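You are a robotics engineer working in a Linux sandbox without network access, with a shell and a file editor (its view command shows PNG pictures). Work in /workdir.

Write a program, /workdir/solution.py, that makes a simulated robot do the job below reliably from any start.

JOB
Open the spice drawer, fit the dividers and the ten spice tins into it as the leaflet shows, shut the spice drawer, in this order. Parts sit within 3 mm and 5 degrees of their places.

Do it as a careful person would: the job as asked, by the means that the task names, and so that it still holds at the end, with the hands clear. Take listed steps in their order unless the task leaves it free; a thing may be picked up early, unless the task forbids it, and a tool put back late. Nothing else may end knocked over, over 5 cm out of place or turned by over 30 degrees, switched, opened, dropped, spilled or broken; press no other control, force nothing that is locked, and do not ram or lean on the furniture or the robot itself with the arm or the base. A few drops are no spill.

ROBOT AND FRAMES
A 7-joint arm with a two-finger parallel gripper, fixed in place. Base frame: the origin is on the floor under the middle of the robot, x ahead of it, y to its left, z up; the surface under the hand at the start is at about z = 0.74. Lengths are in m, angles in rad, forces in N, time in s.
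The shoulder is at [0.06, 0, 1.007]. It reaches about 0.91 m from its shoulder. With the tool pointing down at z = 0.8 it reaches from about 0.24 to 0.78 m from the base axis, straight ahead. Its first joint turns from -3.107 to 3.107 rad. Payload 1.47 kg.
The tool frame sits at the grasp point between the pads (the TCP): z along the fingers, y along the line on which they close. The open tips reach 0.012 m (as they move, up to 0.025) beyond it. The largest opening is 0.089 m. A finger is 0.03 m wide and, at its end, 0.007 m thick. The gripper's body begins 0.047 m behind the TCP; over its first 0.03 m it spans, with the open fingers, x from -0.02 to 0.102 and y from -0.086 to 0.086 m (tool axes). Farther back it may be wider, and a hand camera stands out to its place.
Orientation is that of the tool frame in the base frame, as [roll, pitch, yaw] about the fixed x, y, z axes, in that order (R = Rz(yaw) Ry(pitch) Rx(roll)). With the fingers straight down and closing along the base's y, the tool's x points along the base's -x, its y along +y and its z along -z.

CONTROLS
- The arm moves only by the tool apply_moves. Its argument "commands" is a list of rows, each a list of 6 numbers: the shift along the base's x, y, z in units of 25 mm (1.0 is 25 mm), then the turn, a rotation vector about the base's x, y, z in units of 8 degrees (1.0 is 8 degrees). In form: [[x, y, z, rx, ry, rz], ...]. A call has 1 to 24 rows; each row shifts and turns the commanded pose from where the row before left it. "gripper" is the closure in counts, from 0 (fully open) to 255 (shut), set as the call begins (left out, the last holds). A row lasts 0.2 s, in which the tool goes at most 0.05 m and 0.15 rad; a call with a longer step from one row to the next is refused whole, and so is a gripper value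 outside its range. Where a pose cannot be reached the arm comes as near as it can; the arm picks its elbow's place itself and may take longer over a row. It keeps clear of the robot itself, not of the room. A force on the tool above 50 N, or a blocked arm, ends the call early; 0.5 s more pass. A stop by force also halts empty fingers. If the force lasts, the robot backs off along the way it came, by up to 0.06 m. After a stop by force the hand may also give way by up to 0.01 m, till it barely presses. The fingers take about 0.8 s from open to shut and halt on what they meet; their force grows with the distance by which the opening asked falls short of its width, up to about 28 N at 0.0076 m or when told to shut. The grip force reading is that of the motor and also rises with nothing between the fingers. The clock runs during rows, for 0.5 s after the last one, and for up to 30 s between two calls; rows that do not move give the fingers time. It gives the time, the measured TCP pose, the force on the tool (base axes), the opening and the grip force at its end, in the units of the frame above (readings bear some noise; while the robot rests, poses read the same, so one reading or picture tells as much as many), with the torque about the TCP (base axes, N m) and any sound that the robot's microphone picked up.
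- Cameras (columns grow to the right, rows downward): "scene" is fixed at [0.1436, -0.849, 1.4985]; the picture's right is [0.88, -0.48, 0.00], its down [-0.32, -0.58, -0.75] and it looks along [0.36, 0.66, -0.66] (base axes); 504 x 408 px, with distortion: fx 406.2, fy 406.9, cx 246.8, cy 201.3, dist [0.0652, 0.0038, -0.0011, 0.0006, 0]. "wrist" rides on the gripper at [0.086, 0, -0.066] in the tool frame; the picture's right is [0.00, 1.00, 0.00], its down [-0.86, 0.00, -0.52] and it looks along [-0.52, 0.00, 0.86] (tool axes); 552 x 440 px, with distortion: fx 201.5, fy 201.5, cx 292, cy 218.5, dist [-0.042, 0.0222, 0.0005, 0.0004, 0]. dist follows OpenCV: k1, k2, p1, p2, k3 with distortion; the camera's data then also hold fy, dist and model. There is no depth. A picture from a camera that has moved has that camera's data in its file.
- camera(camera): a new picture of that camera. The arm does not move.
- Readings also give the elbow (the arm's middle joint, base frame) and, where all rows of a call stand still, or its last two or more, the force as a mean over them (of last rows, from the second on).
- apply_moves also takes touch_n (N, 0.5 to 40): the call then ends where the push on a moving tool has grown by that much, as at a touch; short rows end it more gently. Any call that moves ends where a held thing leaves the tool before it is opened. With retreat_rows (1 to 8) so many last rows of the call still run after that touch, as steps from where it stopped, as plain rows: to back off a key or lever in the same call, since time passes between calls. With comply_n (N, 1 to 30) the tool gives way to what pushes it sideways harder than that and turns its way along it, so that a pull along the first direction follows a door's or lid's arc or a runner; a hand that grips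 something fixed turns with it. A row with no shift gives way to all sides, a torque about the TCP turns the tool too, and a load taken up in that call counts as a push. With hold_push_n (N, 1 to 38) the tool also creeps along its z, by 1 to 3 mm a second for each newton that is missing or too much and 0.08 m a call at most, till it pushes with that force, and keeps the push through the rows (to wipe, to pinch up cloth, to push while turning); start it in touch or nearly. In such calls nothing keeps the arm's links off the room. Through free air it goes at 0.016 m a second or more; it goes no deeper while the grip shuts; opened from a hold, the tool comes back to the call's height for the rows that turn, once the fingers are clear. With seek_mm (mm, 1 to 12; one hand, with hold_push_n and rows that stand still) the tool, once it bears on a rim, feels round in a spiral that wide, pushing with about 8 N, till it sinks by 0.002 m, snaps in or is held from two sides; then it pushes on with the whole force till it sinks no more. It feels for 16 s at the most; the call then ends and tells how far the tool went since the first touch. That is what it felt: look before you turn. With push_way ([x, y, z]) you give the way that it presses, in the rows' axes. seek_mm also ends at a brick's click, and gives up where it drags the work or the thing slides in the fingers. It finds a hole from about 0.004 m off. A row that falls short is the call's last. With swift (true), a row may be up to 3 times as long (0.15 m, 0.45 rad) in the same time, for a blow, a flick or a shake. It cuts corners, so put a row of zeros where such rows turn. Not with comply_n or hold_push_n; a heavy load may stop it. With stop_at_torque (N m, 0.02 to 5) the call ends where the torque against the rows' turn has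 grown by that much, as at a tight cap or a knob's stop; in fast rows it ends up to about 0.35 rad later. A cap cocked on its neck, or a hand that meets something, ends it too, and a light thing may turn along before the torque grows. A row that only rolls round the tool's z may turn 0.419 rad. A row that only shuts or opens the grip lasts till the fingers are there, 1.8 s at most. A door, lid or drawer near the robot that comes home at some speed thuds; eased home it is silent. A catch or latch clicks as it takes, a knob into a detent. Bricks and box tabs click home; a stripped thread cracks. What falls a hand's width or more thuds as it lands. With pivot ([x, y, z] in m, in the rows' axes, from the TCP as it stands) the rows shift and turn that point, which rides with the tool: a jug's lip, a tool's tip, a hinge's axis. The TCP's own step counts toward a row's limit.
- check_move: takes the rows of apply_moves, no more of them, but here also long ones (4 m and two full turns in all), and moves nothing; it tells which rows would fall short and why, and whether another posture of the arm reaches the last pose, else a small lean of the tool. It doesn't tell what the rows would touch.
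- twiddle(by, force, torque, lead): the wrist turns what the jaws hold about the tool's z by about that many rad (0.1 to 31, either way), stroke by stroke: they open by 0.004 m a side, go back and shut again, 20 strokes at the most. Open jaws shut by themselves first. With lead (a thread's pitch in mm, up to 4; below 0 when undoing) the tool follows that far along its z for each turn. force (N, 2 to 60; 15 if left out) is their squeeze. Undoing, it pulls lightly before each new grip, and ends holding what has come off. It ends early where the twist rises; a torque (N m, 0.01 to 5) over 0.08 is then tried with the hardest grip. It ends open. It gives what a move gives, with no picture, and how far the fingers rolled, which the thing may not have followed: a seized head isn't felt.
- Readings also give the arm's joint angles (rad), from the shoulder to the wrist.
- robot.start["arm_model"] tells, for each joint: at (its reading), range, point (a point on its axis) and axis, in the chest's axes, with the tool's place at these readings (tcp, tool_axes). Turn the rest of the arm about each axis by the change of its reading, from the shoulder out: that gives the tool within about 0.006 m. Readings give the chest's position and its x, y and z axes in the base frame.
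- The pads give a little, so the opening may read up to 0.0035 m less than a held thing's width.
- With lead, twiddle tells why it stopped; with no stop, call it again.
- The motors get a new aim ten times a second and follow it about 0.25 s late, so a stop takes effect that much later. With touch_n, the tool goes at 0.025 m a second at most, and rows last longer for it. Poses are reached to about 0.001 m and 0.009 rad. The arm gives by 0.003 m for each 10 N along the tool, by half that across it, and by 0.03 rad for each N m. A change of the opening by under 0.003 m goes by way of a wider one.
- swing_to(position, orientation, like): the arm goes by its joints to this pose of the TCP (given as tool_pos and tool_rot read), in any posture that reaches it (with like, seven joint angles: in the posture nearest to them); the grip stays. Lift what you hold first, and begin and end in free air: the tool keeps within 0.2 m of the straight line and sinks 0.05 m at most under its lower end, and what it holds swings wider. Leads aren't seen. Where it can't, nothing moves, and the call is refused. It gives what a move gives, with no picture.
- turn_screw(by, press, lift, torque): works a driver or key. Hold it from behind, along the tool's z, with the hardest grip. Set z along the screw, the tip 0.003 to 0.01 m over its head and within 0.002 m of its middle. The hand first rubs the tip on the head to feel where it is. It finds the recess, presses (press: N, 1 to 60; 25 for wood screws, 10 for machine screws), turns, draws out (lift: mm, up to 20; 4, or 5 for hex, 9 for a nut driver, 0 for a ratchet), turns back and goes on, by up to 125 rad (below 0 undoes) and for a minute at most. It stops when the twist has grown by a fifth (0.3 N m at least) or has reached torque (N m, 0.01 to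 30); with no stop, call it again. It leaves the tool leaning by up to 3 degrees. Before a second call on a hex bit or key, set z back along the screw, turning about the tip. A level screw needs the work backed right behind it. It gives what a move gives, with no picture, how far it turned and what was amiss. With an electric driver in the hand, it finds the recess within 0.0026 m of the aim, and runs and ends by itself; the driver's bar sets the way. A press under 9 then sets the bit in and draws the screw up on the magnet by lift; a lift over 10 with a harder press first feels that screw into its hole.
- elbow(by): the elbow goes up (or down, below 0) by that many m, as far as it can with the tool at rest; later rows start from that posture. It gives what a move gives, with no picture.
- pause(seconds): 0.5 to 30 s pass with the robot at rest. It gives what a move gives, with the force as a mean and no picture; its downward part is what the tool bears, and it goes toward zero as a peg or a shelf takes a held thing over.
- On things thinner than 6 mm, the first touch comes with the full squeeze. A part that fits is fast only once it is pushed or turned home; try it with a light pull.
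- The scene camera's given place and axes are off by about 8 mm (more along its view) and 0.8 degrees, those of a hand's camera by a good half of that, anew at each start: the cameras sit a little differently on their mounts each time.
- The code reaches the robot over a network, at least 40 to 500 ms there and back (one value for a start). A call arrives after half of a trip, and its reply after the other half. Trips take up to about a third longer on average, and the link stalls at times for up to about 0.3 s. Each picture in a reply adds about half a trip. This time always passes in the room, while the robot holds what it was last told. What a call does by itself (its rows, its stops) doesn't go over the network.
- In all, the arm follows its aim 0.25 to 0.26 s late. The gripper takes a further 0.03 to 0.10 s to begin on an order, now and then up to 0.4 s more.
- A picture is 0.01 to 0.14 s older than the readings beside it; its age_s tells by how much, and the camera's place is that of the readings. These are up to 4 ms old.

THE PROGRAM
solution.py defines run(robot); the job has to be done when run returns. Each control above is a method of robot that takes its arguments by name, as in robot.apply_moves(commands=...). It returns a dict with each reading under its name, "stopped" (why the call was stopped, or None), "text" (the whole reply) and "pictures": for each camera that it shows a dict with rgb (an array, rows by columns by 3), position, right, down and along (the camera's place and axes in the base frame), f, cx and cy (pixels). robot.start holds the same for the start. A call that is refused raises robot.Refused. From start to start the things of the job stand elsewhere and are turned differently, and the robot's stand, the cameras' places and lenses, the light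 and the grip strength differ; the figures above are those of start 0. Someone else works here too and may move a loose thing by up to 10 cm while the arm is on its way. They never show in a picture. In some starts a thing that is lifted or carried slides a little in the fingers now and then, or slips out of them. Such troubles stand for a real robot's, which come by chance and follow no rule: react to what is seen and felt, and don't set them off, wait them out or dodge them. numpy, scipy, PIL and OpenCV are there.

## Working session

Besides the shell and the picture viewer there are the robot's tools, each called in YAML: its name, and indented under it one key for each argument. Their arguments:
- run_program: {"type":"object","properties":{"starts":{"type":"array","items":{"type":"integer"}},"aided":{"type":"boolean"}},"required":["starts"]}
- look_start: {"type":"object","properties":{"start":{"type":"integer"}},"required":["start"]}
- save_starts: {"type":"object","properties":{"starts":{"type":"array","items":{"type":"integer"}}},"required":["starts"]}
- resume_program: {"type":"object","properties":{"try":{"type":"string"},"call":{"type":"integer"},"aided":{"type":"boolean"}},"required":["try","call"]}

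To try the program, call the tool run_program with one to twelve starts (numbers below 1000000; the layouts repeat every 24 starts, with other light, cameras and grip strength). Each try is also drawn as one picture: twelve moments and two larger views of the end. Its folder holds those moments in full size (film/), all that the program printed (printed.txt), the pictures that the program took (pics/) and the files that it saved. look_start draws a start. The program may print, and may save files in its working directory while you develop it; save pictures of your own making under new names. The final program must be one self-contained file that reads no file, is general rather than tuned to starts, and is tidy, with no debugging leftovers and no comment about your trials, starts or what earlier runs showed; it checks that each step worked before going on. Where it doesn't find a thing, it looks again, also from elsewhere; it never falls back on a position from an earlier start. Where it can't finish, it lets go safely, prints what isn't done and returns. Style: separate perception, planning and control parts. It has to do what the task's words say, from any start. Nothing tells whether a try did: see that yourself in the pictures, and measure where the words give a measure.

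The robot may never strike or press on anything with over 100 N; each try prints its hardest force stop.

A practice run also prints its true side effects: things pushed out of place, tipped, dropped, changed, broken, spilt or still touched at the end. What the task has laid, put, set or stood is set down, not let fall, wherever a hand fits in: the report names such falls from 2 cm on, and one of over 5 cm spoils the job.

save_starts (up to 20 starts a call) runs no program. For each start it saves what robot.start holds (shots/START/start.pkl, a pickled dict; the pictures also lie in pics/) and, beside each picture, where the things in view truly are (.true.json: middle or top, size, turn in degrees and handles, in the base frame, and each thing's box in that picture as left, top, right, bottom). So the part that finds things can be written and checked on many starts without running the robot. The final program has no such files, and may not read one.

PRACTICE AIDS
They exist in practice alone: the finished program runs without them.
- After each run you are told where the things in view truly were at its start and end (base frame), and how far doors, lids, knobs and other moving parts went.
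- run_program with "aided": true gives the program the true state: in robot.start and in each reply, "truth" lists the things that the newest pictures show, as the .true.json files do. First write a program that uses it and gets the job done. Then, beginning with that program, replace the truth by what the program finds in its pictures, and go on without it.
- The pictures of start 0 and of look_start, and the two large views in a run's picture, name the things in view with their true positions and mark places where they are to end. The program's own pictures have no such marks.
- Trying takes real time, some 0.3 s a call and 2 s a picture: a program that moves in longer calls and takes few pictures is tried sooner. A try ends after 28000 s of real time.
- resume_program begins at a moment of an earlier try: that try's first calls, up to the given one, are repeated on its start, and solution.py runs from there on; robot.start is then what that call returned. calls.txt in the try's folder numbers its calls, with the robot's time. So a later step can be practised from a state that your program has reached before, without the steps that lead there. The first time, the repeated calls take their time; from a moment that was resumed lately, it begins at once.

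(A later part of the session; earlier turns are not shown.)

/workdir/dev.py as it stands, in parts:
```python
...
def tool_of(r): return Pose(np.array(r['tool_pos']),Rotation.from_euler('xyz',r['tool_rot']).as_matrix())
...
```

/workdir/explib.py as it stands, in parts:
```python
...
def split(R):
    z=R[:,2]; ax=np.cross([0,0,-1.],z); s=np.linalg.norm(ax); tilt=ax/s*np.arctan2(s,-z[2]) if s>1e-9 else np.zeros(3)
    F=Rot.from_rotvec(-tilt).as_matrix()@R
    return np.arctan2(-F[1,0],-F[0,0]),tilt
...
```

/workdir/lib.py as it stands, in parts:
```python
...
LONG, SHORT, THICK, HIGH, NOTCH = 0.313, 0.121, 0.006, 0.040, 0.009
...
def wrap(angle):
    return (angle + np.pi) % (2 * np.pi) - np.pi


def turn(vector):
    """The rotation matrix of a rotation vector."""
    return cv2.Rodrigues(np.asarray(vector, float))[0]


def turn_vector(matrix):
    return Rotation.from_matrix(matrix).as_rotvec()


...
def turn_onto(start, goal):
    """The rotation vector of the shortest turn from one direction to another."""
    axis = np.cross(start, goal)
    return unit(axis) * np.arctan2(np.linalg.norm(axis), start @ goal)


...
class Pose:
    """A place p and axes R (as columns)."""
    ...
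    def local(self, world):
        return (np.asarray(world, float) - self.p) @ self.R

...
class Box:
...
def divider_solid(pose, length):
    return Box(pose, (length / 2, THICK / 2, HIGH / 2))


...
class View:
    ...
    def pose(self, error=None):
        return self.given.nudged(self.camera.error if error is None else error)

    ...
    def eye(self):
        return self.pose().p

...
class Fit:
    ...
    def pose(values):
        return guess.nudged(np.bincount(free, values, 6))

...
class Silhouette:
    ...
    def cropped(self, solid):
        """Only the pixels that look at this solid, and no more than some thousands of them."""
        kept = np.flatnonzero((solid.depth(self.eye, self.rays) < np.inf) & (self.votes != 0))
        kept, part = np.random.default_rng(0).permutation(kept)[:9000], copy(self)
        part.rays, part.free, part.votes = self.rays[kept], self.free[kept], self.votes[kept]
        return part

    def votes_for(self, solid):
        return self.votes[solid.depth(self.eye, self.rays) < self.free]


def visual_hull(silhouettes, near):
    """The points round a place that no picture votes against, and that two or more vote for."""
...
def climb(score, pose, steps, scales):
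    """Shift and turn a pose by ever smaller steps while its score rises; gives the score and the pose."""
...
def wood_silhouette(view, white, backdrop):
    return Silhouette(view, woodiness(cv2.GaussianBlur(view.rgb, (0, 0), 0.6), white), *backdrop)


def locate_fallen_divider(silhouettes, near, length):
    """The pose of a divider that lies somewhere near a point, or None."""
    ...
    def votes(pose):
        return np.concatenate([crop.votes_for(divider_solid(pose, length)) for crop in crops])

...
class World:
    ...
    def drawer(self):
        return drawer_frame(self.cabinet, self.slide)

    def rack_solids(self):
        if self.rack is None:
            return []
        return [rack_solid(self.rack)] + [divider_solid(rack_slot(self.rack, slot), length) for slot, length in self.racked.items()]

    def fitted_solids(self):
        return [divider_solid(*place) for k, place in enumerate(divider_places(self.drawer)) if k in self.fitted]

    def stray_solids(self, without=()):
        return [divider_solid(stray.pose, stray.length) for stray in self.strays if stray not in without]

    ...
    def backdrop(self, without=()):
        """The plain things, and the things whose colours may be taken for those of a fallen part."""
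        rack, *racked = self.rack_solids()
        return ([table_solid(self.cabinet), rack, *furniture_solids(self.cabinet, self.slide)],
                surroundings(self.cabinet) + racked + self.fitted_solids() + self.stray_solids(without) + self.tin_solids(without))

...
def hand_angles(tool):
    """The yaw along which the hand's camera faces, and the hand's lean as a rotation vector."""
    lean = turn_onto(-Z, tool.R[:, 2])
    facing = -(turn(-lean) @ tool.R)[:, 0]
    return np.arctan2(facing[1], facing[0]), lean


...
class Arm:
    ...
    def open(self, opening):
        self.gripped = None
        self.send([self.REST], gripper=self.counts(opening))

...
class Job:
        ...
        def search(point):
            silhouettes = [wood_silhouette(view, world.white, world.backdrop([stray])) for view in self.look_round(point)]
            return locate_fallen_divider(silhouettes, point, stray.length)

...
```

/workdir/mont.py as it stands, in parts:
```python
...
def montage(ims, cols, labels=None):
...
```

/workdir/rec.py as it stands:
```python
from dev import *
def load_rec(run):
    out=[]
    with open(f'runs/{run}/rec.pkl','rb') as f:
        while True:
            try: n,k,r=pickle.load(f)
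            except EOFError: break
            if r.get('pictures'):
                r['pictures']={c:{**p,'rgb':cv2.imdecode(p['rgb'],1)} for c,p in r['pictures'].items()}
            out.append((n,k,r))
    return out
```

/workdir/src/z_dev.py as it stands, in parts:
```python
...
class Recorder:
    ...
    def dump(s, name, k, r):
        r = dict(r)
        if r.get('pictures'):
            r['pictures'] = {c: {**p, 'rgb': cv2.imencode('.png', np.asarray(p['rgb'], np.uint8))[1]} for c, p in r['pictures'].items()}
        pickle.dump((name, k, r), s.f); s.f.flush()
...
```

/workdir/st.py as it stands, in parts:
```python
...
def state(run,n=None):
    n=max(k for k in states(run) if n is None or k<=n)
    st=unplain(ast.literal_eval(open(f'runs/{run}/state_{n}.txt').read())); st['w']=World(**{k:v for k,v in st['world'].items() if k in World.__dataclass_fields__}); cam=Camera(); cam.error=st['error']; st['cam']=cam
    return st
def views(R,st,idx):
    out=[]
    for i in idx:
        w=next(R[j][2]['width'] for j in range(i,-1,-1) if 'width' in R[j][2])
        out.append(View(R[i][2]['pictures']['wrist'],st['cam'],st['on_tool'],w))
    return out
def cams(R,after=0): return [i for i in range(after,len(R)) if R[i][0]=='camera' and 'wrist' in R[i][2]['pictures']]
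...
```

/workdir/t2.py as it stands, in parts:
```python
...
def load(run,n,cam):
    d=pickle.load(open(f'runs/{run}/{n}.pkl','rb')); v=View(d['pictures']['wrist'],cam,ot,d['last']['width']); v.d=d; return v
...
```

View /workdir/o.png

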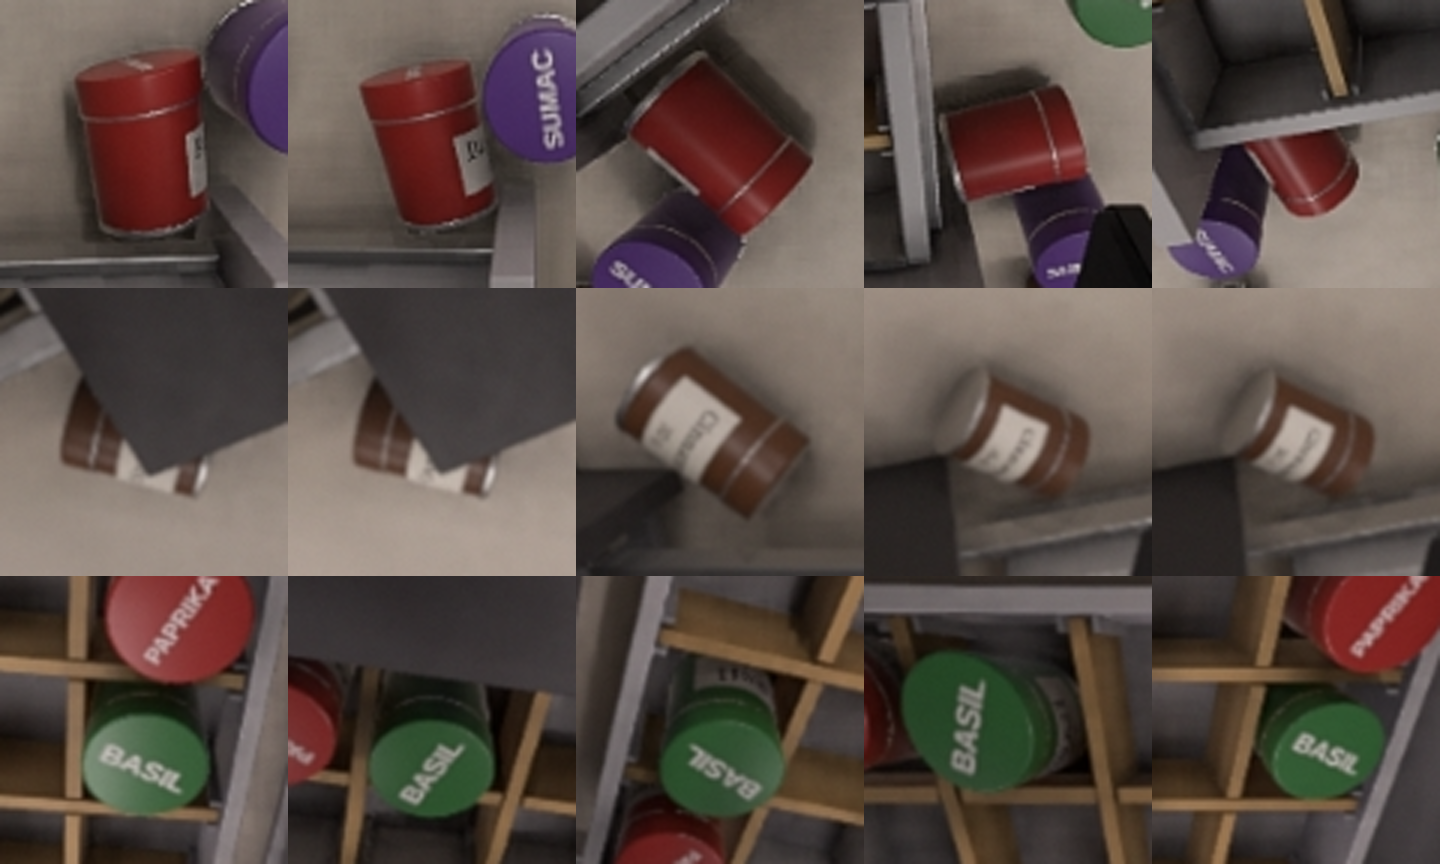

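```bash
cd /workdir && cat > t52.py <<'E'
from st import *
R=load_rec('013_start12'); st=state('013_start12',120); w=st['w']
for i in range(119,133):
    T=[t for t in R[i][2].get('truth',[]) if 'long' in t['name']]
    print(i,R[i][0],R[i][1].get('gripper'),R[i][2].get('width'), w.drawer.local(R[i][2]['tool_pos'])*1e3 if 'tool_pos' in R[i][2] else '',[(w.drawer.local(t['centre'])*1e3,t['tilt'],round(t['yaw']-np.degrees(w.cabinet.yaw)),t['foot_top_z']) for t in T])
print(w.slide)
E
python t52.py; sed -n '467,500p;575,592p' runs/013_start7/dev.txt | cut -c1-200 | sed 's/q3.*short divider//'
```

```text
119 apply_moves None 0.0394 [ 34.68 379.94 809.7 ] [(array([124.29, 394.25, 791.  ]), 90, 9, [0.788, 0.794])]
120 apply_moves None 0.0394 [  53.7  -124.18  885.9 ] [(array([ 53.88, -32.68, 867.  ]), 90, 90, [0.864, 0.871])]
121 apply_moves None 0.0394 [  55.9  -121.68  869.1 ] [(array([ 55.89, -30.68, 850.  ]), 90, 90, [0.847, 0.854])]
122 apply_moves None 0.0394 [  53.8  -122.38  869.5 ] [(array([ 53.88, -31.68, 851.  ]), 90, 90, [0.847, 0.854])]
123 apply_moves None 0.0394 [  53.7  -122.28  859.5 ] [(array([ 53.88, -31.68, 841.  ]), 90, 90, [0.838, 0.844])]
124 apply_moves 106 0.0517 [  54.7  -122.88  859.6 ] [(array([ 53.88, -31.68, 841.  ]), 90, 90, [0.838, 0.844])]
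125 apply_moves None 0.0517 [  53.7  -121.48  891.  ] [(array([ 53.88, -31.68, 841.  ]), 90, 90, [0.838, 0.844])]
126 apply_moves None 0.0517 [105.08 -32.63 887.3 ] [(array([ 53.88, -31.68, 841.  ]), 90, 90, [0.838, 0.844])]
127 apply_moves None 0.0517 [ 72.48 -33.7  863.  ] [(array([ 53.88, -31.68, 841.  ]), 90, 90, [0.838, 0.844])]
128 apply_moves 255 0.0002 [ 72.48 -33.6  863.  ] [(array([ 29.88, -40.66, 800.  ]), 34, 90, [0.74, 0.861])]
129 apply_moves 106 0.0522 [ 72.48 -33.6  863.  ] [(array([ 29.88, -40.66, 800.  ]), 34, 90, [0.74, 0.861])]
130 apply_moves None 0.0522 [105.48 -32.93 884.7 ] [(array([ 29.88, -40.66, 800.  ]), 34, 90, [0.74, 0.861])]
131 apply_moves 0 0.0889 [112.15 -70.53 929.8 ] [(array([ 29.88, -40.66, 800.  ]), 34, 90, [0.74, 0.861])]
132 apply_moves 0 0.0889 [114.54 -81.14 930.7 ] [(array([ 29.88, -40.66, 800.  ]), 34, 90, [0.74, 0.861])]
0.17566311946511529
    > insert_divider 4 P[29.8 -0.4 28.6]y-180.0 #313
      #314 t644 to [422.5 257.5 898.5] err [ 0.6 -0.1  4.4] [ 0.2 -0.4  0.1] F[-0.4, 0.4, 6.1] T[0.04, -0.02, 0.02] w5.9  in tool [22.3 -0.5 59.1] tilt 37 
      > see_held_divider P[29.8 -0.4 28.6]y-180.0 0.1210 #314
        = fit_held moved [-0.1 -0.5  0. ] [0. 0. 0.] sup 0.27 err[ 4.3  4.9 30.4] (0.0s)
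        = measure_slide 170.78 sup 0.11 n 239 true [0.1354] (0.1s)
        = measure_slide 164.22 sup 0.17 n 245 true [0.1354] (0.1s)
        = measure_slide 158.16 sup 0.07 n 242 true [0.1354] (0.1s)
      < see_held_divider P[29.8 -0.4 28.6]y-180.0
      #316 t645 to [422.5 257.5 868. ] err [ 0.2 -0.1 33.3] [-0.3  0.1  0.1] F[-0.4, -0.5, -0.3] T[0.0, 0.03, 0.01] w5.9  in tool [22.6  0.5 59.3] tilt 38 STOP row 1: the
      #317 t647 to [422.5 257.5 848. ] err [-0.4 -0.3 53.3] [-0.1 -0.   0.1] F[0.8, 0.2, -0.1] T[0.04, -0.02, 0.02] w5.9  in tool [22.2  0.1 59.4] tilt 38 STOP row 3: the
      > ease_in P[29.8 -0.4 28.6]y-180.0 #317
        #318 t648 to [422.5 257.5 900.6] err [ 0.6  1.1 -0.6] [-0.2 -0.   0.1] F[0.04, 0.1, -0.02] T[0.03, 0.01, 0.02] w5.9  in tool [22.   0.3 59. ] tilt 38 
        #319 t649 to [422.7 257.8 898.9] err [0.7 0.9 0.8] [-0.1 -0.   0.1] F[0.94, 0.42, 1.4] T[0.03, -0.05, -0.02] w5.9  in tool [22.4 -0.5 58.8] tilt 38 
        #320 t650 to [423.1 258.2 897.6] err [0.7 0.7 1.9] [-0.1 -0.   0.1] F[0.79, 0.63, 3.27] T[0.0, -0.02, 0.01] w5.9  in tool [22.7  0.1 59.6] tilt 38 
        #321 t652 to [423.6 258.6 897. ] err [1.  1.2 1.8] [-0.1 -0.   0.1] F[0.13, 0.43, 3.33] T[0.04, 0.02, -0.02] w5.9  in tool [22.2 -0.6 59.9] tilt 38 
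        #322 t653 to [424.  259.1 896.5] err [1.  1.1 1.8] [-0.1 -0.   0.1] F[0.27, 0.55, 2.62] T[0.03, 0.01, -0.02] w5.9  in tool [22.3  0.1 59.4] tilt 38 
        #323 t654 to [424.4 259.5 895.5] err [1.2 1.1 1.6] [-0.  -0.1  0.1] F[0.76, 0.74, 3.94] T[0.01, -0.02, 0.0] w5.9  in tool [22.9 -0.  59.2] tilt 38 
        #324 t655 to [424.9 260.  895.2] err [0.7 0.6 1.8] [ 0.1 -0.2  0.1] F[0.97, 0.8, 3.21] T[0.03, -0.01, -0.02] w5.9  in tool [22.8 -0.  59.2] tilt 38 
        #325 t656 to [425.4 260.6 894.6] err [0.9 0.9 1.9] [ 0.1 -0.2  0.1] F[1.08, 0.99, 3.63] T[0.05, -0.04, -0.02] w5.9  in tool [22.4 -0.6 59.7] tilt 38 
        #326 t658 to [426.  261.1 894.2] err [0.4 0.3 2.3] [ 0.1 -0.2  0.1] F[1.56, 1.2, 3.13] T[0.08, 0.0, 0.03] w5.9  in tool [23.1 -0.  59.7] tilt 38 
        #327 t659 to [426.6 261.7 893.6] err [0.9 0.6 2. ] [-0.  -0.1 -0. ] F[0.54, 0.84, 3.77] T[0.01, 0.01, -0.02] w5.9  in tool [21.8 -0.2 59.7] tilt 38 
        #328 t660 to [427.1 262.2 893.3] err [0.6 0.7 1.5] [-0.1 -0.2 -0. ] F[0.61, 0.16, 3.59] T[-0.03, -0.06, 0.01] w5.9  in tool [22.6 -0.  58.9] tilt 38 
        #329 t661 to [427.6 262.6 892.9] err [0.8 1.  1.2] [-0.  -0.1 -0. ] F[0.6, 0.6, 4.24] T[0.0, 0.01, 0.02] w5.9  in tool [22.3 -0.6 59.2] tilt 38 
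        #330 t662 to [428.  263.1 892.8] err [0.4 0.6 1.2] [-0.  -0.1 -0. ] F[0.68, 0.99, 3.64] T[0.01, -0.01, 0.01] w5.9  in tool [23.   0.2 59.1] tilt 38 
        #331 t664 to [428.5 263.6 892.5] err [0.6 0.9 0.9] [-0.1 -0.  -0. ] F[0.83, 0.58, 3.28] T[-0.04, -0.02, -0.01] w5.9  in tool [22.   0.2 59.5] tilt 38 
        #332 t665 to [429.1 264.1 892.2] err [0.1 0.4 1. ] [-0.  -0.1 -0. ] F[0.95, 0.89, 3.23] T[0.01, 0.0, -0.02] w5.9  in tool [21.8  0.2 59.3] tilt 38 
        #333 t666 to [429.6 264.6 891.9] err [0.3 0.4 0.9] [-0.1 -0.  -0. ] F[0.69, 0.7, 3.26] T[0.01, -0.02, 0.02] w5.9  in tool [21.8 -0.7 59.9] tilt 38 
        #334 t667 to [430.1 265.1 891.2] err [0.2 0.4 1.1] [-0.1 -0.  -0. ] F[0.55, 0.52, 3.33] T[-0.04, -0.02, -0.01] w5.9  in tool [21.9  0.1 59.4] tilt 38 
        #335 t668 to [430.6 265.6 890.9] err [0.  0.8 0.5] [-0.1 -0.  -0. ] F[0.51, 0.09, 3.05] T[-0.04, 0.03, -0.03] w5.9  in tool [22.4  0.5 59.5] tilt 38 
        #336 t670 to [431.  266.  890.6] err [-0.1  0.7  0.1] [-0.1 -0.  -0. ] F[0.58, 0.45, 3.05] T[-0.02, 0.04, 0.01] w5.9  in tool [22.7 -0.2 59.8] tilt 38 
        #337 t671 to [431.5 266.4 890.5] err [-0.4  0.5  0. ] [-0.1  0.   0.1] F[0.63, 0.01, 2.55] T[-0.01, 0.0, 0.03] w5.9  in tool [22.5 -0.2 59.5] tilt 38 
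        #338 t672 to [432.  266.8 889.6] err [0.2 0.8 0.2] [-0.1  0.   0.1] F[0.32, 1.06, 3.1] T[0.0, 0.0, -0.03] w5.9  in tool [21.9  0.3 59.8] tilt 38 
        #339 t673 to [432.4 267.3 889.1] err [-0.1  0.5  0.5] [-0.1  0.   0.1] F[0.62, 0.51, 2.51] T[-0.02, 0.0, 0.0] w5.9  in tool [22.4 -0.4 59.6] tilt 38 
        #340 t674 to [432.8 267.8 888.4] err [0.8 0.6 0.1] [-0.1  0.   0.1] F[0.23, 1.12, 2.73] T[0.0, 0.03, -0.03] w5.9  in tool [21.8 -0.1 59.5] tilt 38 
        #401 t748 to [429.3 263.6 867.1] err [0.9 0.8 2.7] [ 0.4 -0.5  0.1] F[1.25, 1.75, 3.95] T[0.26, -0.19, 0.0] w5.9  in tool [23.3 -0.5 58.2] tilt 35 
        #402 t750 to [429.2 263.6 866.8] err [0.8 0.9 2.8] [ 0.4 -0.5 -0.1] F[0.57, 0.53, 5.76] T[0.18, -0.19, 0.02] w5.9  in tool [23.4 -0.4 58. ] tilt 35 
        #403 t751 to [429.3 263.7 867.4] err [0.9 0.7 2.2] [ 0.3 -0.4  0.1] F[-0.07, 0.79, 4.93] T[0.2, -0.19, 0.0] w5.9  in tool [24.1  0.2 58. ] tilt 35 
        #404 t752 to [428.9 263.5 867.6] err [1.  0.9 1.8] [ 0.4 -0.5 -0.1] F[1.35, 1.15, 4.12] T[0.22, -0.26, -0.02] w5.9  in tool [23.5 -0.4 57.8] tilt 35 
        #405 t753 to [428.8 263.4 867.4] err [1.1 1.  2. ] [ 0.4 -0.5 -0.1] F[0.97, 1.33, 4.09] T[0.19, -0.2, 0.02] w5.9  in tool [23.5 -0.4 57.8] tilt 35 
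        #406 t754 to [428.7 263.3 867.2] err [1.2 1.1 2.2] [ 0.4 -0.5 -0.1] F[0.9, 1.28, 4.07] T[0.21, -0.24, -0.02] w5.9  in tool [23.5 -0.4 57.8] tilt 35 
        #407 t756 to [428.5 263.2 867. ] err [1.3 1.2 2.4] [ 0.3 -0.4 -0.1] F[1.26, 0.87, 3.9] T[0.21, -0.22, -0.03] w5.9  in tool [23.7 -0.3 57.8] tilt 35 
        #408 t757 to [428.4 263.  866.7] err [1.2 1.  2.3] [ 0.4 -0.5  0.1] F[1.1, 1.5, 3.79] T[0.26, -0.2, -0.01] w5.9  in tool [24.  -0.4 57.4] tilt 35 
        #409 t758 to [428.3 262.9 866.3] err [1.3 1.  2.7] [ 0.4 -0.5  0.1] F[1.03, 1.6, 3.94] T[0.25, -0.2, 0.01] w5.9  in tool [24.1 -0.4 57.4] tilt 35 
        #410 t759 to [428.1 262.9 866.1] err [1.3 1.1 2.7] [ 0.4 -0.5 -0.1] F[-0.1, 0.31, 5.91] T[0.2, -0.2, 0.0] w5.9  in tool [24.1 -0.3 57.2] tilt 35 
        #411 t760 to [427.7 262.6 866.8] err [1.6 1.4 1.9] [ 0.4 -0.5 -0.1] F[1.31, 0.79, 4.08] T[0.21, -0.24, 0.0] w5.9  in tool [24.2 -0.3 57.1] tilt 35 
      < ease_in False
      #412 t761 to [427.7 262.6 869. ] err [0.1 0.2 0.4] [-0.  -0.2 -0.1] F[1.0, 1.5, 1.6] T[0.07, -0.16, -0.01] w5.9  in tool [23.8 -0.1 57.6] tilt 35 
    < insert_divider False
    > stand_divider P[29.8 -0.4 28.6]y-180.0 0.1210 #412
      #413 t765 to [489.8 388.7 937.5] err [-0.7 -6.7 -1. ] [-1.9  1.   0. ] F[-5.14, -10.58, 2.58] T[-0.89, 0.44, 0.16] w13.2  in tool [-10.1 -11.6  54. ] tilt 68 
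      #415 t768 to [489.8 388.7 882.5] err [ 0.   2.8 42.1] [ 0.4 -0.3 -0.2] F[0.03, -0.18, 0.09] T[0.02, 0.03, 0.0] w15.7 q3 0.38 q7 -1.51 
    > find_stray SP[489.8 391.5 760. ]y0.0 #415
```

```bash
cd /workdir && sed -n '455,467p' runs/013_start7/dev.txt | cut -c1-200 | sed 's/q3.*short divider//'; cat > t53.py <<'E'
from st import *
import re
for run in sorted(d for d in os.listdir('runs') if d.startswith('013')):
    L=[l for l in open(f'runs/{run}/dev.txt') if '> turn_up' in l]
    if not L: continue
    R=load_rec(run)
    for l in L:
        n=int(l.split('#')[-1]); w=state(run,n)['w']; word='long' if '0.313' in l else 'short'
        k=next((i for i in range(n,min(n+20,len(R))) if R[i][1].get('gripper')==255),None)
        if k is None: print(run,n,'none'); continue
        tool=tool_of(R[k][2]); out=[]
        for i in (k-1,k):
            t=min([t for t in R[i][2]['truth'] if word in t['name']],key=lambda t:np.linalg.norm(tool.p-t['centre']))
            out.append((w.drawer.local(t['centre'])*1e3,t['tilt'],tool.local(t['centre'])*1e3))
        print(run,n,word,'tool',w.drawer.local(tool.p)*1e3,'w',R[k-1][2]['width'],R[k][2]['width'],out[0][:2],out[1][1:], 'slide err',[round((t['now']-w.slide)*1e3,1) for t in R[k][2]['truth'] if 'now' in t])
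E
python t53.py
```

```text
      > take_stray SP[468.3 409.5 874. ]y135.1 #307
        #308 t635 to [446.4 431.4 962.7] err [ 0.2 -0.4 -1.6] [-0.  -0.1 -0.1] F[-0.42, 0.37, 0.34] T[0.01, 0.04, 0.04] w27.5 q3 0.18 q7 1.67 
        > take_standing P[446.4 431.4 902.7]y-44.9 P[468.3 409.5 874. ]y135.1 0.1210 . [SP[468.3 409.5 874. ]y135.1] #309
          = fit_standing_divider moved [2.1 1.4 0. ] 0.1 sup 0.96 err[-1.1 -0.   0. ] (0.1s)
          > take P[444.  431.8 902.7]y-44.9 0.0060 0.0280 #309
            #310 t636 to [444.  431.8 932.7] err [-1.6 -1.  -1. ] [-0.1 -0.2 -0.1] F[-0.7, -0.1, -0.1] T[0.0, 0.0, 0.0] w27.5 q3 0.18 q7 1.68 
            #311 t638 to [444.  431.8 902.7] err [ 0.5 -1.  -0.4] [-0.1 -0.2 -0.1] F[0.5, 0.1, -0.1] T[-0.01, 0.02, -0.03] w27.5 q3 0.17 q7 1.68 
          < take True
        < take_standing P[29.8 -0.4 28.6]y-180.0
        #313 t640 to [444.1 431.6 927.6] err [-0.5  0.7  0.5] [-0.  -0.1 -0.1] F[0.2, 0.3, 0.2] T[-0.01, 0.01, 0.0] w5.9  in tool [30.1 -0.  28.2] tilt 0 
      < take_stray P[29.8 -0.4 28.6]y-180.0
    < fetch_divider P[29.8 -0.4 28.6]y-180.0
    > insert_divider 4 P[29.8 -0.4 28.6]y-180.0 #313
013_start1 122 long tool [ 73.42 -32.57 863.  ] w 0.0521 0.0059 (array([ 54.62, -33.35, 841.  ]), 90) (56, array([-0.78, -0.73, 39.49])) slide err [-0.8]
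013_start12 119 long tool [ 72.48 -33.6  863.  ] w 0.0517 0.0002 (array([ 53.88, -31.68, 841.  ]), 90) (34, array([-7.09, 27.29, 70.99])) slide err [-0.9]
013_start14 129 long tool [ 73.64 -22.36 862.5 ] w 0.0517 0.0059 (array([ 54.54, -21.22, 841.  ]), 90) (59, array([-0.37,  1.91, 40.13])) slide err [-0.5]
013_start14 252 short tool [ 72.95 -22.22 863.8 ] w 0.0514 0.0061 (array([ 53.58, -21.22, 841.  ]), 90) (57, array([-1.71,  0.17, 36.49])) slide err [-2.4]
013_start16 165 short tool [ 72.76 -29.69 863.4 ] w 0.0521 0.006 (array([ 53.87, -27.97, 841.  ]), 90) (55, array([-2.76,  0.39, 36.19])) slide err [-1.5]
013_start16 239 short tool [ 72.79 -28.49 863.7 ] w 0.0519 0.0059 (array([ 54.69, -28.97, 841.  ]), 90) (54, array([ 0.48, -0.4 , 35.71])) slide err [-1.7]
013_start17 177 short tool [ 73.25  20.26 863.2 ] w 0.0521 0.0059 (array([ 54.55,  21.09, 841.  ]), 90) (54, array([-0.71, -0.65, 34.28])) slide err [-2.0]
013_start19 187 short tool [ 33.5  175.46 886.6 ] w 0.0519 0.0 (array([ 19.53, 210.27, 767.  ]), 22) (22, array([ -2.27, -40.19, 118.7 ])) slide err [-1.9]
013_start2 250 short tool [ 73.12 -28.8  863.  ] w 0.0521 0.0057 (array([ 52.62, -28.58, 841.  ]), 90) (53, array([-0.19, -0.34, 36.21])) slide err [-2.4]
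013_start2 338 short tool [126.98 179.64 889.9 ] w 0.0525 0.0 (array([125.7 ,  96.35, 782.  ]), 0) (0, array([-49.97,  63.57, 109.75])) slide err [-1.1]
013_start2 360 short tool [ 72.97 -28.3  862.4 ] w 0.052 0.006 (array([ 54.57, -28.58, 841.  ]), 90) (56, array([ 0.2 , -0.16, 33.57])) slide err [-1.2]
013_start21 256 short tool [ 73.58 -79.35 863.  ] w 0.0519 0.0059 (array([ 54.08, -80.42, 841.  ]), 90) (54, array([ 1.16, -0.77, 35.39])) slide err [-3.0]
013_start7 125 long tool [ 73.38 -21.72 863.4 ] w 0.0515 0.0061 (array([ 53.87, -20.98, 841.  ]), 90) (53, array([-0.06, -0.98, 37.53])) slide err [-2.0]
013_start7 292 short tool [ 72.87 -22.71 863.1 ] w 0.052 0.0063 (array([ 54.35, -21.7 , 841.  ]), 90) (55, array([-1.04, -0.05, 34.81])) slide err [-1.7]
```

```bash
cd /workdir && cat > t52.py <<'E'
from st import *
R=load_rec('013_start7'); st=state('013_start7',300); w=st['w']
for i in range(299,317):
    tool=tool_of(R[i][2]) if 'tool_pos' in R[i][2] else tool
    T=sorted([t for t in R[i][2].get('truth',[]) if 'short' in t['name']],key=lambda t:np.linalg.norm(tool.p-t['centre']))[:1]
    print(i,R[i][0],len(R[i][1].get('commands',[])),R[i][1].get('gripper'),R[i][2].get('width'), w.cabinet.local(tool.p)*1e3,round(np.degrees(wrap(hand_angles(tool)[0]-w.cabinet.yaw))),[(w.cabinet.local(t['centre'])*1e3,t['tilt'],round(t['yaw']-np.degrees(w.cabinet.yaw)),t['foot_top_z']) for t in T],[t['now'] for t in R[i][2].get('truth',[]) if 'now' in t], R[i][2].get('sound'))
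print(np.round(R[314][1]['commands'],2))
print(R[314][2]['text'][:700])
E
python t52.py
```

```text
299 apply_moves 8 None 0.052 [-65.12 -21.34 886.1 ] 90 [(array([-115.18,  -21.7 ,  841.  ]), 90, 90, [0.838, 0.844])] [0.1668] None
300 apply_moves 10 None 0.052 [-96.52 -22.71 863.3 ] 90 [(array([-115.18,  -21.7 ,  841.  ]), 90, 90, [0.838, 0.844])] [0.1668] None
301 apply_moves 1 255 0.0063 [-96.66 -22.71 863.1 ] 90 [(array([-125.08,  -21.68,  843.  ]), 55, 91, [0.828, 0.857])] [0.1678] None
302 apply_moves 4 None 0.0063 [-96.59 -22.64 893.1 ] 90 [(array([-125.08,  -21.68,  873.  ]), 55, 91, [0.858, 0.887])] [0.1678] None
303 apply_moves 12 None 0.0063 [ 65.91 -21.87 944.8 ] 90 [(array([ 65.13, -21.24, 910.  ]), 1, 90, [0.888, 0.931])] [0.1678] None
304 apply_moves 19 None 0.0063 [ 64.99 -20.67 910.1 ] 90 [(array([ 64.43, -20.53, 874.  ]), 1, 90, [0.854, 0.894])] [0.1678] None
305 apply_moves 1 223 0.0107 [ 65.56 -21.52 909.9 ] 90 [(array([ 64.43, -20.53, 874.  ]), 0, 90, [0.854, 0.894])] [0.1678] None
306 apply_moves 1 203 0.0179 [ 65.48 -21.59 910.  ] 90 [(array([ 64.43, -20.53, 874.  ]), 0, 90, [0.854, 0.894])] [0.1678] None
307 apply_moves 3 None 0.0179 [ 64.92 -22.72 929.5 ] 90 [(array([ 64.43, -20.53, 874.  ]), 0, 90, [0.854, 0.894])] [0.1678] None
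308 apply_moves 5 175 0.0275 [ 64.89   8.74 961.1 ] 90 [(array([ 64.43, -20.53, 874.  ]), 0, 90, [0.854, 0.894])] [0.1678] None
309 camera 0 None None [ 64.89   8.74 961.1 ] 90 [(array([ 64.43, -20.53, 874.  ]), 0, 90, [0.854, 0.894])] [0.1678] None
310 apply_moves 1 175 0.0275 [ 61.78  11.58 931.7 ] 90 [(array([ 64.43, -20.53, 874.  ]), 0, 90, [0.854, 0.894])] [0.1678] None
311 apply_moves 1 None 0.0275 [ 63.27  10.09 902.3 ] 90 [(array([ 64.43, -20.53, 874.  ]), 0, 90, [0.854, 0.894])] [0.1678] None
312 apply_moves 1 255 0.0059 [ 63.27  10.09 902.5 ] 90 [(array([ 63.72, -19.82, 874.  ]), 1, 90, [0.854, 0.894])] [0.1678] None
313 apply_moves 3 None 0.0059 [ 63.69  11.79 928.1 ] 90 [(array([ 63.72, -18.41, 900.  ]), 0, 90, [0.88, 0.92])] [0.1678] None
314 apply_moves 14 None 0.0059 [-74.63 -97.2  902.9 ] -180 [(array([-51.64, -96.74, 844.  ]), 37, -180, [0.791, 0.896])] [0.1354] None
315 camera 0 None None [-74.63 -97.2  902.9 ] -180 [(array([-51.64, -96.74, 844.  ]), 38, -180, [0.791, 0.896])] [0.1354] None
316 apply_moves 1 None 0.0059 [-74.91 -96.92 901.3 ] -180 [(array([-52.35, -97.44, 842.  ]), 38, -180, [0.789, 0.895])] [0.1385] None
[[-0.07 -0.58  0.    0.   -0.    0.94]
 [-0.07 -0.58  0.    0.   -0.    0.94]
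 [-0.07 -0.58  0.    0.   -0.    0.94]
 [-0.07 -0.58  0.    0.   -0.    0.94]
 [-0.07 -0.58  0.    0.   -0.    0.94]
 [-0.07 -0.58  0.    0.   -0.    0.94]
 [-0.07 -0.58  0.    0.   -0.    0.94]
 [-0.07 -0.58  0.    0.   -0.    0.94]
 [-0.07 -0.58  0.    0.   -0.    0.94]
 [-0.07 -0.58  0.    0.   -0.    0.94]
 [-0.07 -0.58  0.    0.   -0.    0.94]
 [-0.07 -0.58  0.   -0.   -0.    0.94]
 [ 0.    0.    0.    0.    0.    0.  ]
 [ 0.    0.   -1.17  0.    0.   -0.  ]]
time: 643.9
tool_pos: [0.4231, 0.2574, 0.9029]
tool_rot: [3.14, -0.011, 0.789]
wrist_force: [-0.4, 0.4, 6.1]
wrist_torque: [0.04, -0.02, 0.02]
width: 0.0059
gripper_force: 27.1
joint angles: [0.405, -0.01, 0.211, 2.25, 0.003, 0.892, -0.176]
elbow: [0.0985, 0.0296, 1.301]
joints allow a turn about the tool's z of: [3.142, -2.793]
chest position: [-0.0001, 0.0001, 1.007]
chest axes: [[1.0, 0.0, 0.0001], [0.0, 1.0, 0.0], [-0.0001, 0.0, 1.0]]
```

```bash
cd /workdir && cat > t54.py <<'E'
import re,glob,numpy as np
H={'see_held':[], 'tin':[]}; S=[]
for f in sorted(glob.glob('runs/01[23]*/dev.txt')):
    L=open(f).read().split('\n'); i=0
    for i,l in enumerate(L):
        if '= fit_held' in l:
            k='see_held' if 'see_held' in L[i-1] else 'tin'
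            s=float(re.search(r'sup (\S+)',l)[1]); H[k].append(s)
            if s<0.7: print(f[5:17],k,l.strip()[:130])
        if '= measure_slide' in l and 'measure_slide' not in L[i-1]:
            s=max(float(re.search(r'sup (\S+)',x)[1]) for x in L[i:i+3]); S.append(s)
            if s<0.6: print(f[5:17],L[i].strip())
for k,v in H.items(): print(k,len(v),np.percentile(v,[0,2,10,50]))
print(len(S),np.percentile(S,[0,2,10,50]))
E
python t54.py
```

```text
012_start24/ tin = fit_held moved [ 1.3  0.  -1.1] [ 0.   1.6 -0. ] sup 0.66 err[-2.3 -0.2 -0.2] (0.1s)
012_start32/ see_held = fit_held moved [-0.3 -0.2 -0. ] [-0.   0.  -0.1] sup 0.65 err[-0.3 -0.5 -0.2] (0.0s)
012_start32/ tin = fit_held moved [ 3.  -1.3 -1.6] [-0.1  0.1  0. ] sup 0.67 err[-3.4 -0.4 -1.4] (0.1s)
012_start32/ tin = fit_held moved [ 0.6 -0.9  0.5] [ 0.  -0.1 -0. ] sup 0.59 err[-0.8 -1.   0.5] (0.1s)
012_start32/ tin = fit_held moved [ 2.  -0.8 -0.9] [0.  0.5 0. ] sup 0.59 err[-2.4 -1.3 -1. ] (0.1s)
012_start32/ tin = fit_held moved [ 3.4 -0.1 -2.2] [-0.  -0.2 -0. ] sup 0.67 err[-4.   0.  -1.8] (0.1s)
012_start47/ tin = fit_held moved [0.9 0.2 1. ] [0.  0.6 0. ] sup 0.68 err[0.2 0.  1.4] (0.1s)
013_start19/ see_held = fit_held moved [ 1.3  1.1 -0. ] [ 0.  0. -0.] sup 0.64 err[ 0.5 -0.4 -0.6] (0.0s)
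013_start21/ see_held = fit_held moved [ 0.3 -0.6 -0. ] [ 0. -0. -0.] sup 0.66 err[-0.3 -0.9 -0.1] (0.0s)
013_start21/ tin = fit_held moved [ 0.7 -0.6 -0.1] [ 0.   0.2 -0. ] sup 0.68 err[ 0.  -0.4  0.6] (0.1s)
013_start21/ tin = fit_held moved [ 2.5 -0.5 -0.8] [-0.   0.2  0. ] sup 0.68 err[-1.5 -1.1 -0.5] (0.2s)
013_start7/d see_held = fit_held moved [-0.8  0.2  0. ] [-0.  -0.  -0.1] sup 0.65 err[-0.5 -0.5  1.2] (0.0s)
013_start7/d see_held = fit_held moved [-0.9  0.7  0. ] [-0.  -0.  -0.1] sup 0.67 err[-0.  -0.4  0.2] (0.0s)
013_start7/d see_held = fit_held moved [-0.1 -0.5  0. ] [0. 0. 0.] sup 0.27 err[ 4.3  4.9 30.4] (0.0s)
013_start7/d = measure_slide 170.78 sup 0.11 n 239 true [0.1354] (0.1s)
013_start7/d see_held = fit_held moved [ 0.  -0.4 -0. ] [-0.  0.  0.] sup 0.27 err[ 4.9  5.1 31.1] (0.0s)
013_start7/d = measure_slide 167.24 sup 0.14 n 231 true [0.1499] (0.1s)
013_start7/d see_held = fit_held moved [-0.4 -0.4 -0. ] [-0.  0.  0.] sup 0.29 err[ 3.2  4.4 28.8] (0.0s)
see_held 87 [0.27   0.2844 0.716  0.9   ]
tin 71 [0.59  0.618 0.68  0.79 ]
164 [0.17   0.6926 0.82   0.92  ]
```

```bash
cd /workdir && rm -rf src_013 && cp -r src src_013 && cat > t55.py <<'E'
# collect all fallen-divider view triples of run 013 into one pickle
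from st import *
import re
out=[]
for run in sorted(d for d in os.listdir('runs') if d.startswith('013')):
    L=open(f'runs/{run}/dev.txt').read().split('\n'); R=None
    for i,l in enumerate(L):
        if '> find_stray' in l:
            R=R or load_rec(run); n=int(l.split('#')[-1]); st=state(run,n); w=st['w']
            p=np.array(re.search(r'\[(.*)\]',l)[1].split(),float)/1e3
            I=cams(R,n+1)[:3]; V=views(R,st,I)
            me=[s for s in w.strays if np.linalg.norm(s.pose.p-p)<0.001]
            length=me[0].length if me else (SHORT if 0 in w.fitted else LONG)
            w.strays=[s for s in w.strays if s not in me]
            known=[s.pose.p for s in w.rack_solids()[1:]+w.fitted_solids()+w.stray_solids()]
            T=[t for k in I for t in R[k][2]['truth'] if ('long' if length==LONG else 'short') in t['name'] and 'divider' in t['name']]
            T=max(T,key=lambda t:min([1]+[np.linalg.norm(k-t['centre']) for k in known]))
            out.append(dict(run=run,n=n,w=w,V=V,p=p,length=length,T=T))
print(len(out)); pickle.dump(out,open('fallen13.pkl','wb'))
E
python t55.py; cat > t56.py <<'E'
from st import *
import lib
D=pickle.load(open('fallen13.pkl','rb'))
def levelled(pose):
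    axis = max((s * pose.R[:, k] for k in (1,2) for s in (1, -1)), key=lambda axis: axis[2])
    return Pose(pose.p, turn(turn_onto(axis, Z)) @ pose.R)
for d in D[int(sys.argv[1])::2]:
    w,length=d['w'],d['length']; S=[wood_silhouette(v,w.white,w.backdrop()) for v in d['V']]
    p=locate_fallen_divider(S,d['p'],length)
    if p is None: print(d['run'],d['n'],None,d['T']); continue
    crops=[s.cropped(Box(p,(0.8*length,HIGH,HIGH))) for s in S]
    sc=lambda q: sum(c.votes_for(divider_solid(q,length)).sum() for c in crops)
    l=levelled(p); steps=np.vstack([np.eye(6)[:3],np.r_[0,0,0,l.R[2]*2/length]])
    s2,q=climb(sc,l,steps,(0.002,0.001,0.0005))
    print(d['run'][9:],d['n'],'L' if length==LONG else 'S',d['T']['tilt'],round((d['T']['foot_top_z'][1]-d['T']['foot_top_z'][0])*1e3),'off %.0f'%np.degrees(np.linalg.norm(turn_vector(l.R@p.R.T))),'ratio %.3f'%(s2/sc(p)),(p.p-d['T']['centre'])*1e3,(q.p-d['T']['centre'])*1e3,flush=True)
E
(python t56.py 0 > m1.txt &  python t56.py 1 > m2.txt; wait); cat m1.txt m2.txt | sed 's/  */ /g' | cut -c1-200
```

```text
53
1 103 L 91 39 off 8 ratio 0.864 [-0.32 1.75 0.11] [ 0.2 -4.32 1.61]
1 229 S 0 40 off 1 ratio 0.989 [ 0.26 -0.38 1.23] [-0.21 -0.23 0.23]
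1 303 S 0 40 off 3 ratio 0.986 [-0.48 0.04 0.56] [ 0.01 -0.07 -0.94]
10 196 S 21 49 off 19 ratio 0.405 [ 0.19 -0.8 -0.54] [ 0.31 3.7 -3.04]
12 106 L 90 6 off 1 ratio 1.000 [-0.8 -0.21 -0.12] [-0.31 -0.13 -0.62]
14 116 L 71 19 off 19 ratio 0.973 [ 0.24 0.13 -0.99] [0.63 0.44 0.01]
14 305 S 0 40 off 2 ratio 0.992 [ 1.52 0.03 -0.72] [ 1.11 -0.26 0.28]
16 152 S 90 6 off 1 ratio 0.997 [1.38 0.84 1.42] [1.38 0.84 1.42]
16 227 S 90 6 off 1 ratio 1.000 [0.72 0.88 1.05] [0.72 0.88 1.05]
17 115 L 56 32 off 34 ratio 0.826 [0.26 0.13 0.16] [ 0.09 2.18 -2.84]
17 221 S 107 98 off 48 ratio 0.134 [-0.55 -0.5 0.98] [-14.98 -10.17 -29.52]
19 141 S 90 6 off 2 ratio 0.999 [ 1.16 0.01 -1.3 ] [ 1.16 0.01 -1.3 ]
19 191 S 22 54 off 20 ratio 0.556 [-0.11 0.04 -0.38] [ -1.42 -0.82 -15.38]
2 147 L 0 40 off 0 ratio 0.999 [-1.15 -0.15 -0.02] [-0.68 0.02 -0.02]
2 231 S 89 12 off 4 ratio 0.958 [-0.43 0.11 0.27] [0.51 0.44 0.77]
2 326 S 90 6 off 3 ratio 0.995 [ 0.18 -0.27 0.89] [ 0.18 -0.27 1.39]
21 105 S 31 97 off 32 ratio 0.382 [ 0.47 -0.74 0.48] [-18.58 -1.06 6.98]
21 237 S 90 12 off 7 ratio 0.987 [5.39 0.88 2.98] [-1.11 0.41 0.98]
3 106 L 0 40 off 0 ratio 1.002 [ 0.13 -0.11 -0.68] [ 0.59 -0.31 -0.18]
3 196 S 10 40 off 9 ratio 0.769 [-1.18 0.59 0.74] [-1.4 2.38 -1.76]
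5 164 S 36 36 off 36 ratio 0.635 [0.07 1.75 1.34] [ 0.51 1.76 -10.66]
5 209 S 15 40 off 18 ratio 0.868 [0.15 0.84 1.76] [ -0.97 1.69 -13.24]
5 245 S 0 40 off 4 ratio 0.959 [ 4.82 -0.11 1.69] [4.82 0.39 1.69]
7 91 L 77 116 off 24 ratio 0.557 [-1.03 -0.13 -0.65] [1.63 0.35 4.85]
7 176 S 0 40 off 1 ratio 0.998 [-0.91 0.41 1.68] [-1.1 -0.05 1.18]
7 249 S 90 6 off 6 ratio 0.999 [-0.7 0.62 -0.93] [-0.7 0.62 -1.43]
7 415 S 90 53 off 25 ratio 0.745 [-1.74 -1.49 -1.74] [-3.08 -3.41 -8.24]
1 172 S 14 54 off 15 ratio 0.623 [0.34 0.77 0.94] [-0.68 1.23 -0.06]
1 269 S 0 40 off 2 ratio 0.989 [-0.45 -0.86 0.17] [-0.45 -0.86 -0.83]
10 142 S 6 40 off 6 ratio 0.905 [ 0.78 -1.37 0.86] [ 0.78 -1.37 -3.64]
10 265 S 0 40 off 2 ratio 1.000 [6.59 0.63 0.14] [ 6.59 0.63 -0.86]
013_start12 130 None {'name': 'long divider', 'centre': [0.41, 0.039, 0.8], 'size': [0.313, 0.006, 0.04], 'yaw': 90.0, 'tilt': 34, 'foot_top_z': [0.74, 0.861]}
14 237 S 90 6 off 2 ratio 1.000 [0.36 1.37 1.05] [-0.03 1.05 2.05]
16 105 L 26 39 off 23 ratio 0.682 [-0.68 -0.68 0.14] [-0.68 -0.68 -5.86]
16 212 S 0 40 off 2 ratio 0.996 [ 1.16 -0.49 1.75] [ 0.62 -0.04 2.25]
16 276 S 0 40 off 2 ratio 0.987 [0.56 0.37 2.69] [0.56 0.37 2.69]
17 165 S 90 6 off 3 ratio 1.001 [0.5 0.05 1.8 ] [ 0.02 -0.09 1.3 ]
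19 82 L 9 86 off 9 ratio 0.697 [1.11 0.15 1.31] [ 1.07 -1.27 -0.69]
19 172 S 90 6 off 2 ratio 0.996 [0.92 0.23 0.6 ] [0.92 0.23 0.6 ]
013_start19 223 None {'name': 'short divider', 'centre': [0.151, 0.49, 0.767], 'size': [0.121, 0.006, 0.04], 'yaw': 37.0, 'tilt': 22, 'foot_top_z': [0.74, 0.794]}
2 182 S 0 40 off 0 ratio 1.000 [ 0.15 -0.65 1.73] [ 0.15 -0.65 1.73]
2 298 S 90 6 off 3 ratio 0.995 [0.44 0.2 0.73] [0.44 0.2 1.23]
2 342 S 90 6 off 2 ratio 0.995 [-0.09 -0.64 0.89] [-0.09 -0.64 1.39]
21 137 S 0 40 off 5 ratio 0.902 [-0.49 0.35 1.61] [0.51 0.36 2.11]
21 303 S 0 40 off 1 ratio 0.997 [-4.1 -0.64 2.24] [-4.1 -0.64 2.24]
3 182 S 24 39 off 22 ratio 0.733 [-1.37 0.37 -2.86] [ -1.81 0.6 -16.86]
5 112 L 44 33 off 42 ratio 0.695 [-0.55 0.02 -1.14] [-1.46 -1.06 -1.64]
5 180 S 16 40 off 20 ratio 0.893 [-0.05 1.36 2.31] [ -0.55 1.3 -12.69]
5 225 S 10 40 off 9 ratio 0.958 [ 0.69 0.57 -0.14] [-0.3 0.45 -5.64]
5 274 S 10 40 off 9 ratio 0.973 [ 0.32 -0.73 2.68] [-0.32 0.19 -4.82]
7 112 L 78 109 off 19 ratio 0.613 [-0.72 0.23 -0.48] [ 9.79 -0.53 7.52]
7 213 S 90 6 off 4 ratio 0.998 [-0.7 0.67 0.2 ] [-0.23 0.48 -1.3 ]
7 277 S 90 6 off 5 ratio 0.991 [-0.36 1.02 0.38] [-0.36 1.02 1.38]
```

```bash
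cd /workdir && cat > t57.py <<'E'
from st import *
D=pickle.load(open('fallen13.pkl','rb')); ims=[]
for d in D:
    if (d['run'][9:],d['n']) not in (('12',130),('19',223)): continue
    w,length=d['w'],d['length']; S=[wood_silhouette(v,w.white,w.backdrop()) for v in d['V']]
    h=visual_hull(S,d['p']); print(len(h), h.mean(0) if len(h) else '')
    for v,s in zip(d['V'],S):
        ims+=[bgr(v),cv2.cvtColor(((s.votes.reshape(v.usable.shape)+1)*127).astype(np.uint8),cv2.COLOR_GRAY2BGR)]
cv2.imwrite('o.png',cv2.resize(montage(ims,6),None,fx=.5,fy=.5,interpolation=cv2.INTER_AREA))
E
python t57.py
```

```text
73 [ 0.41 -0.03  0.82]
434 [0.14 0.48 0.77]
```

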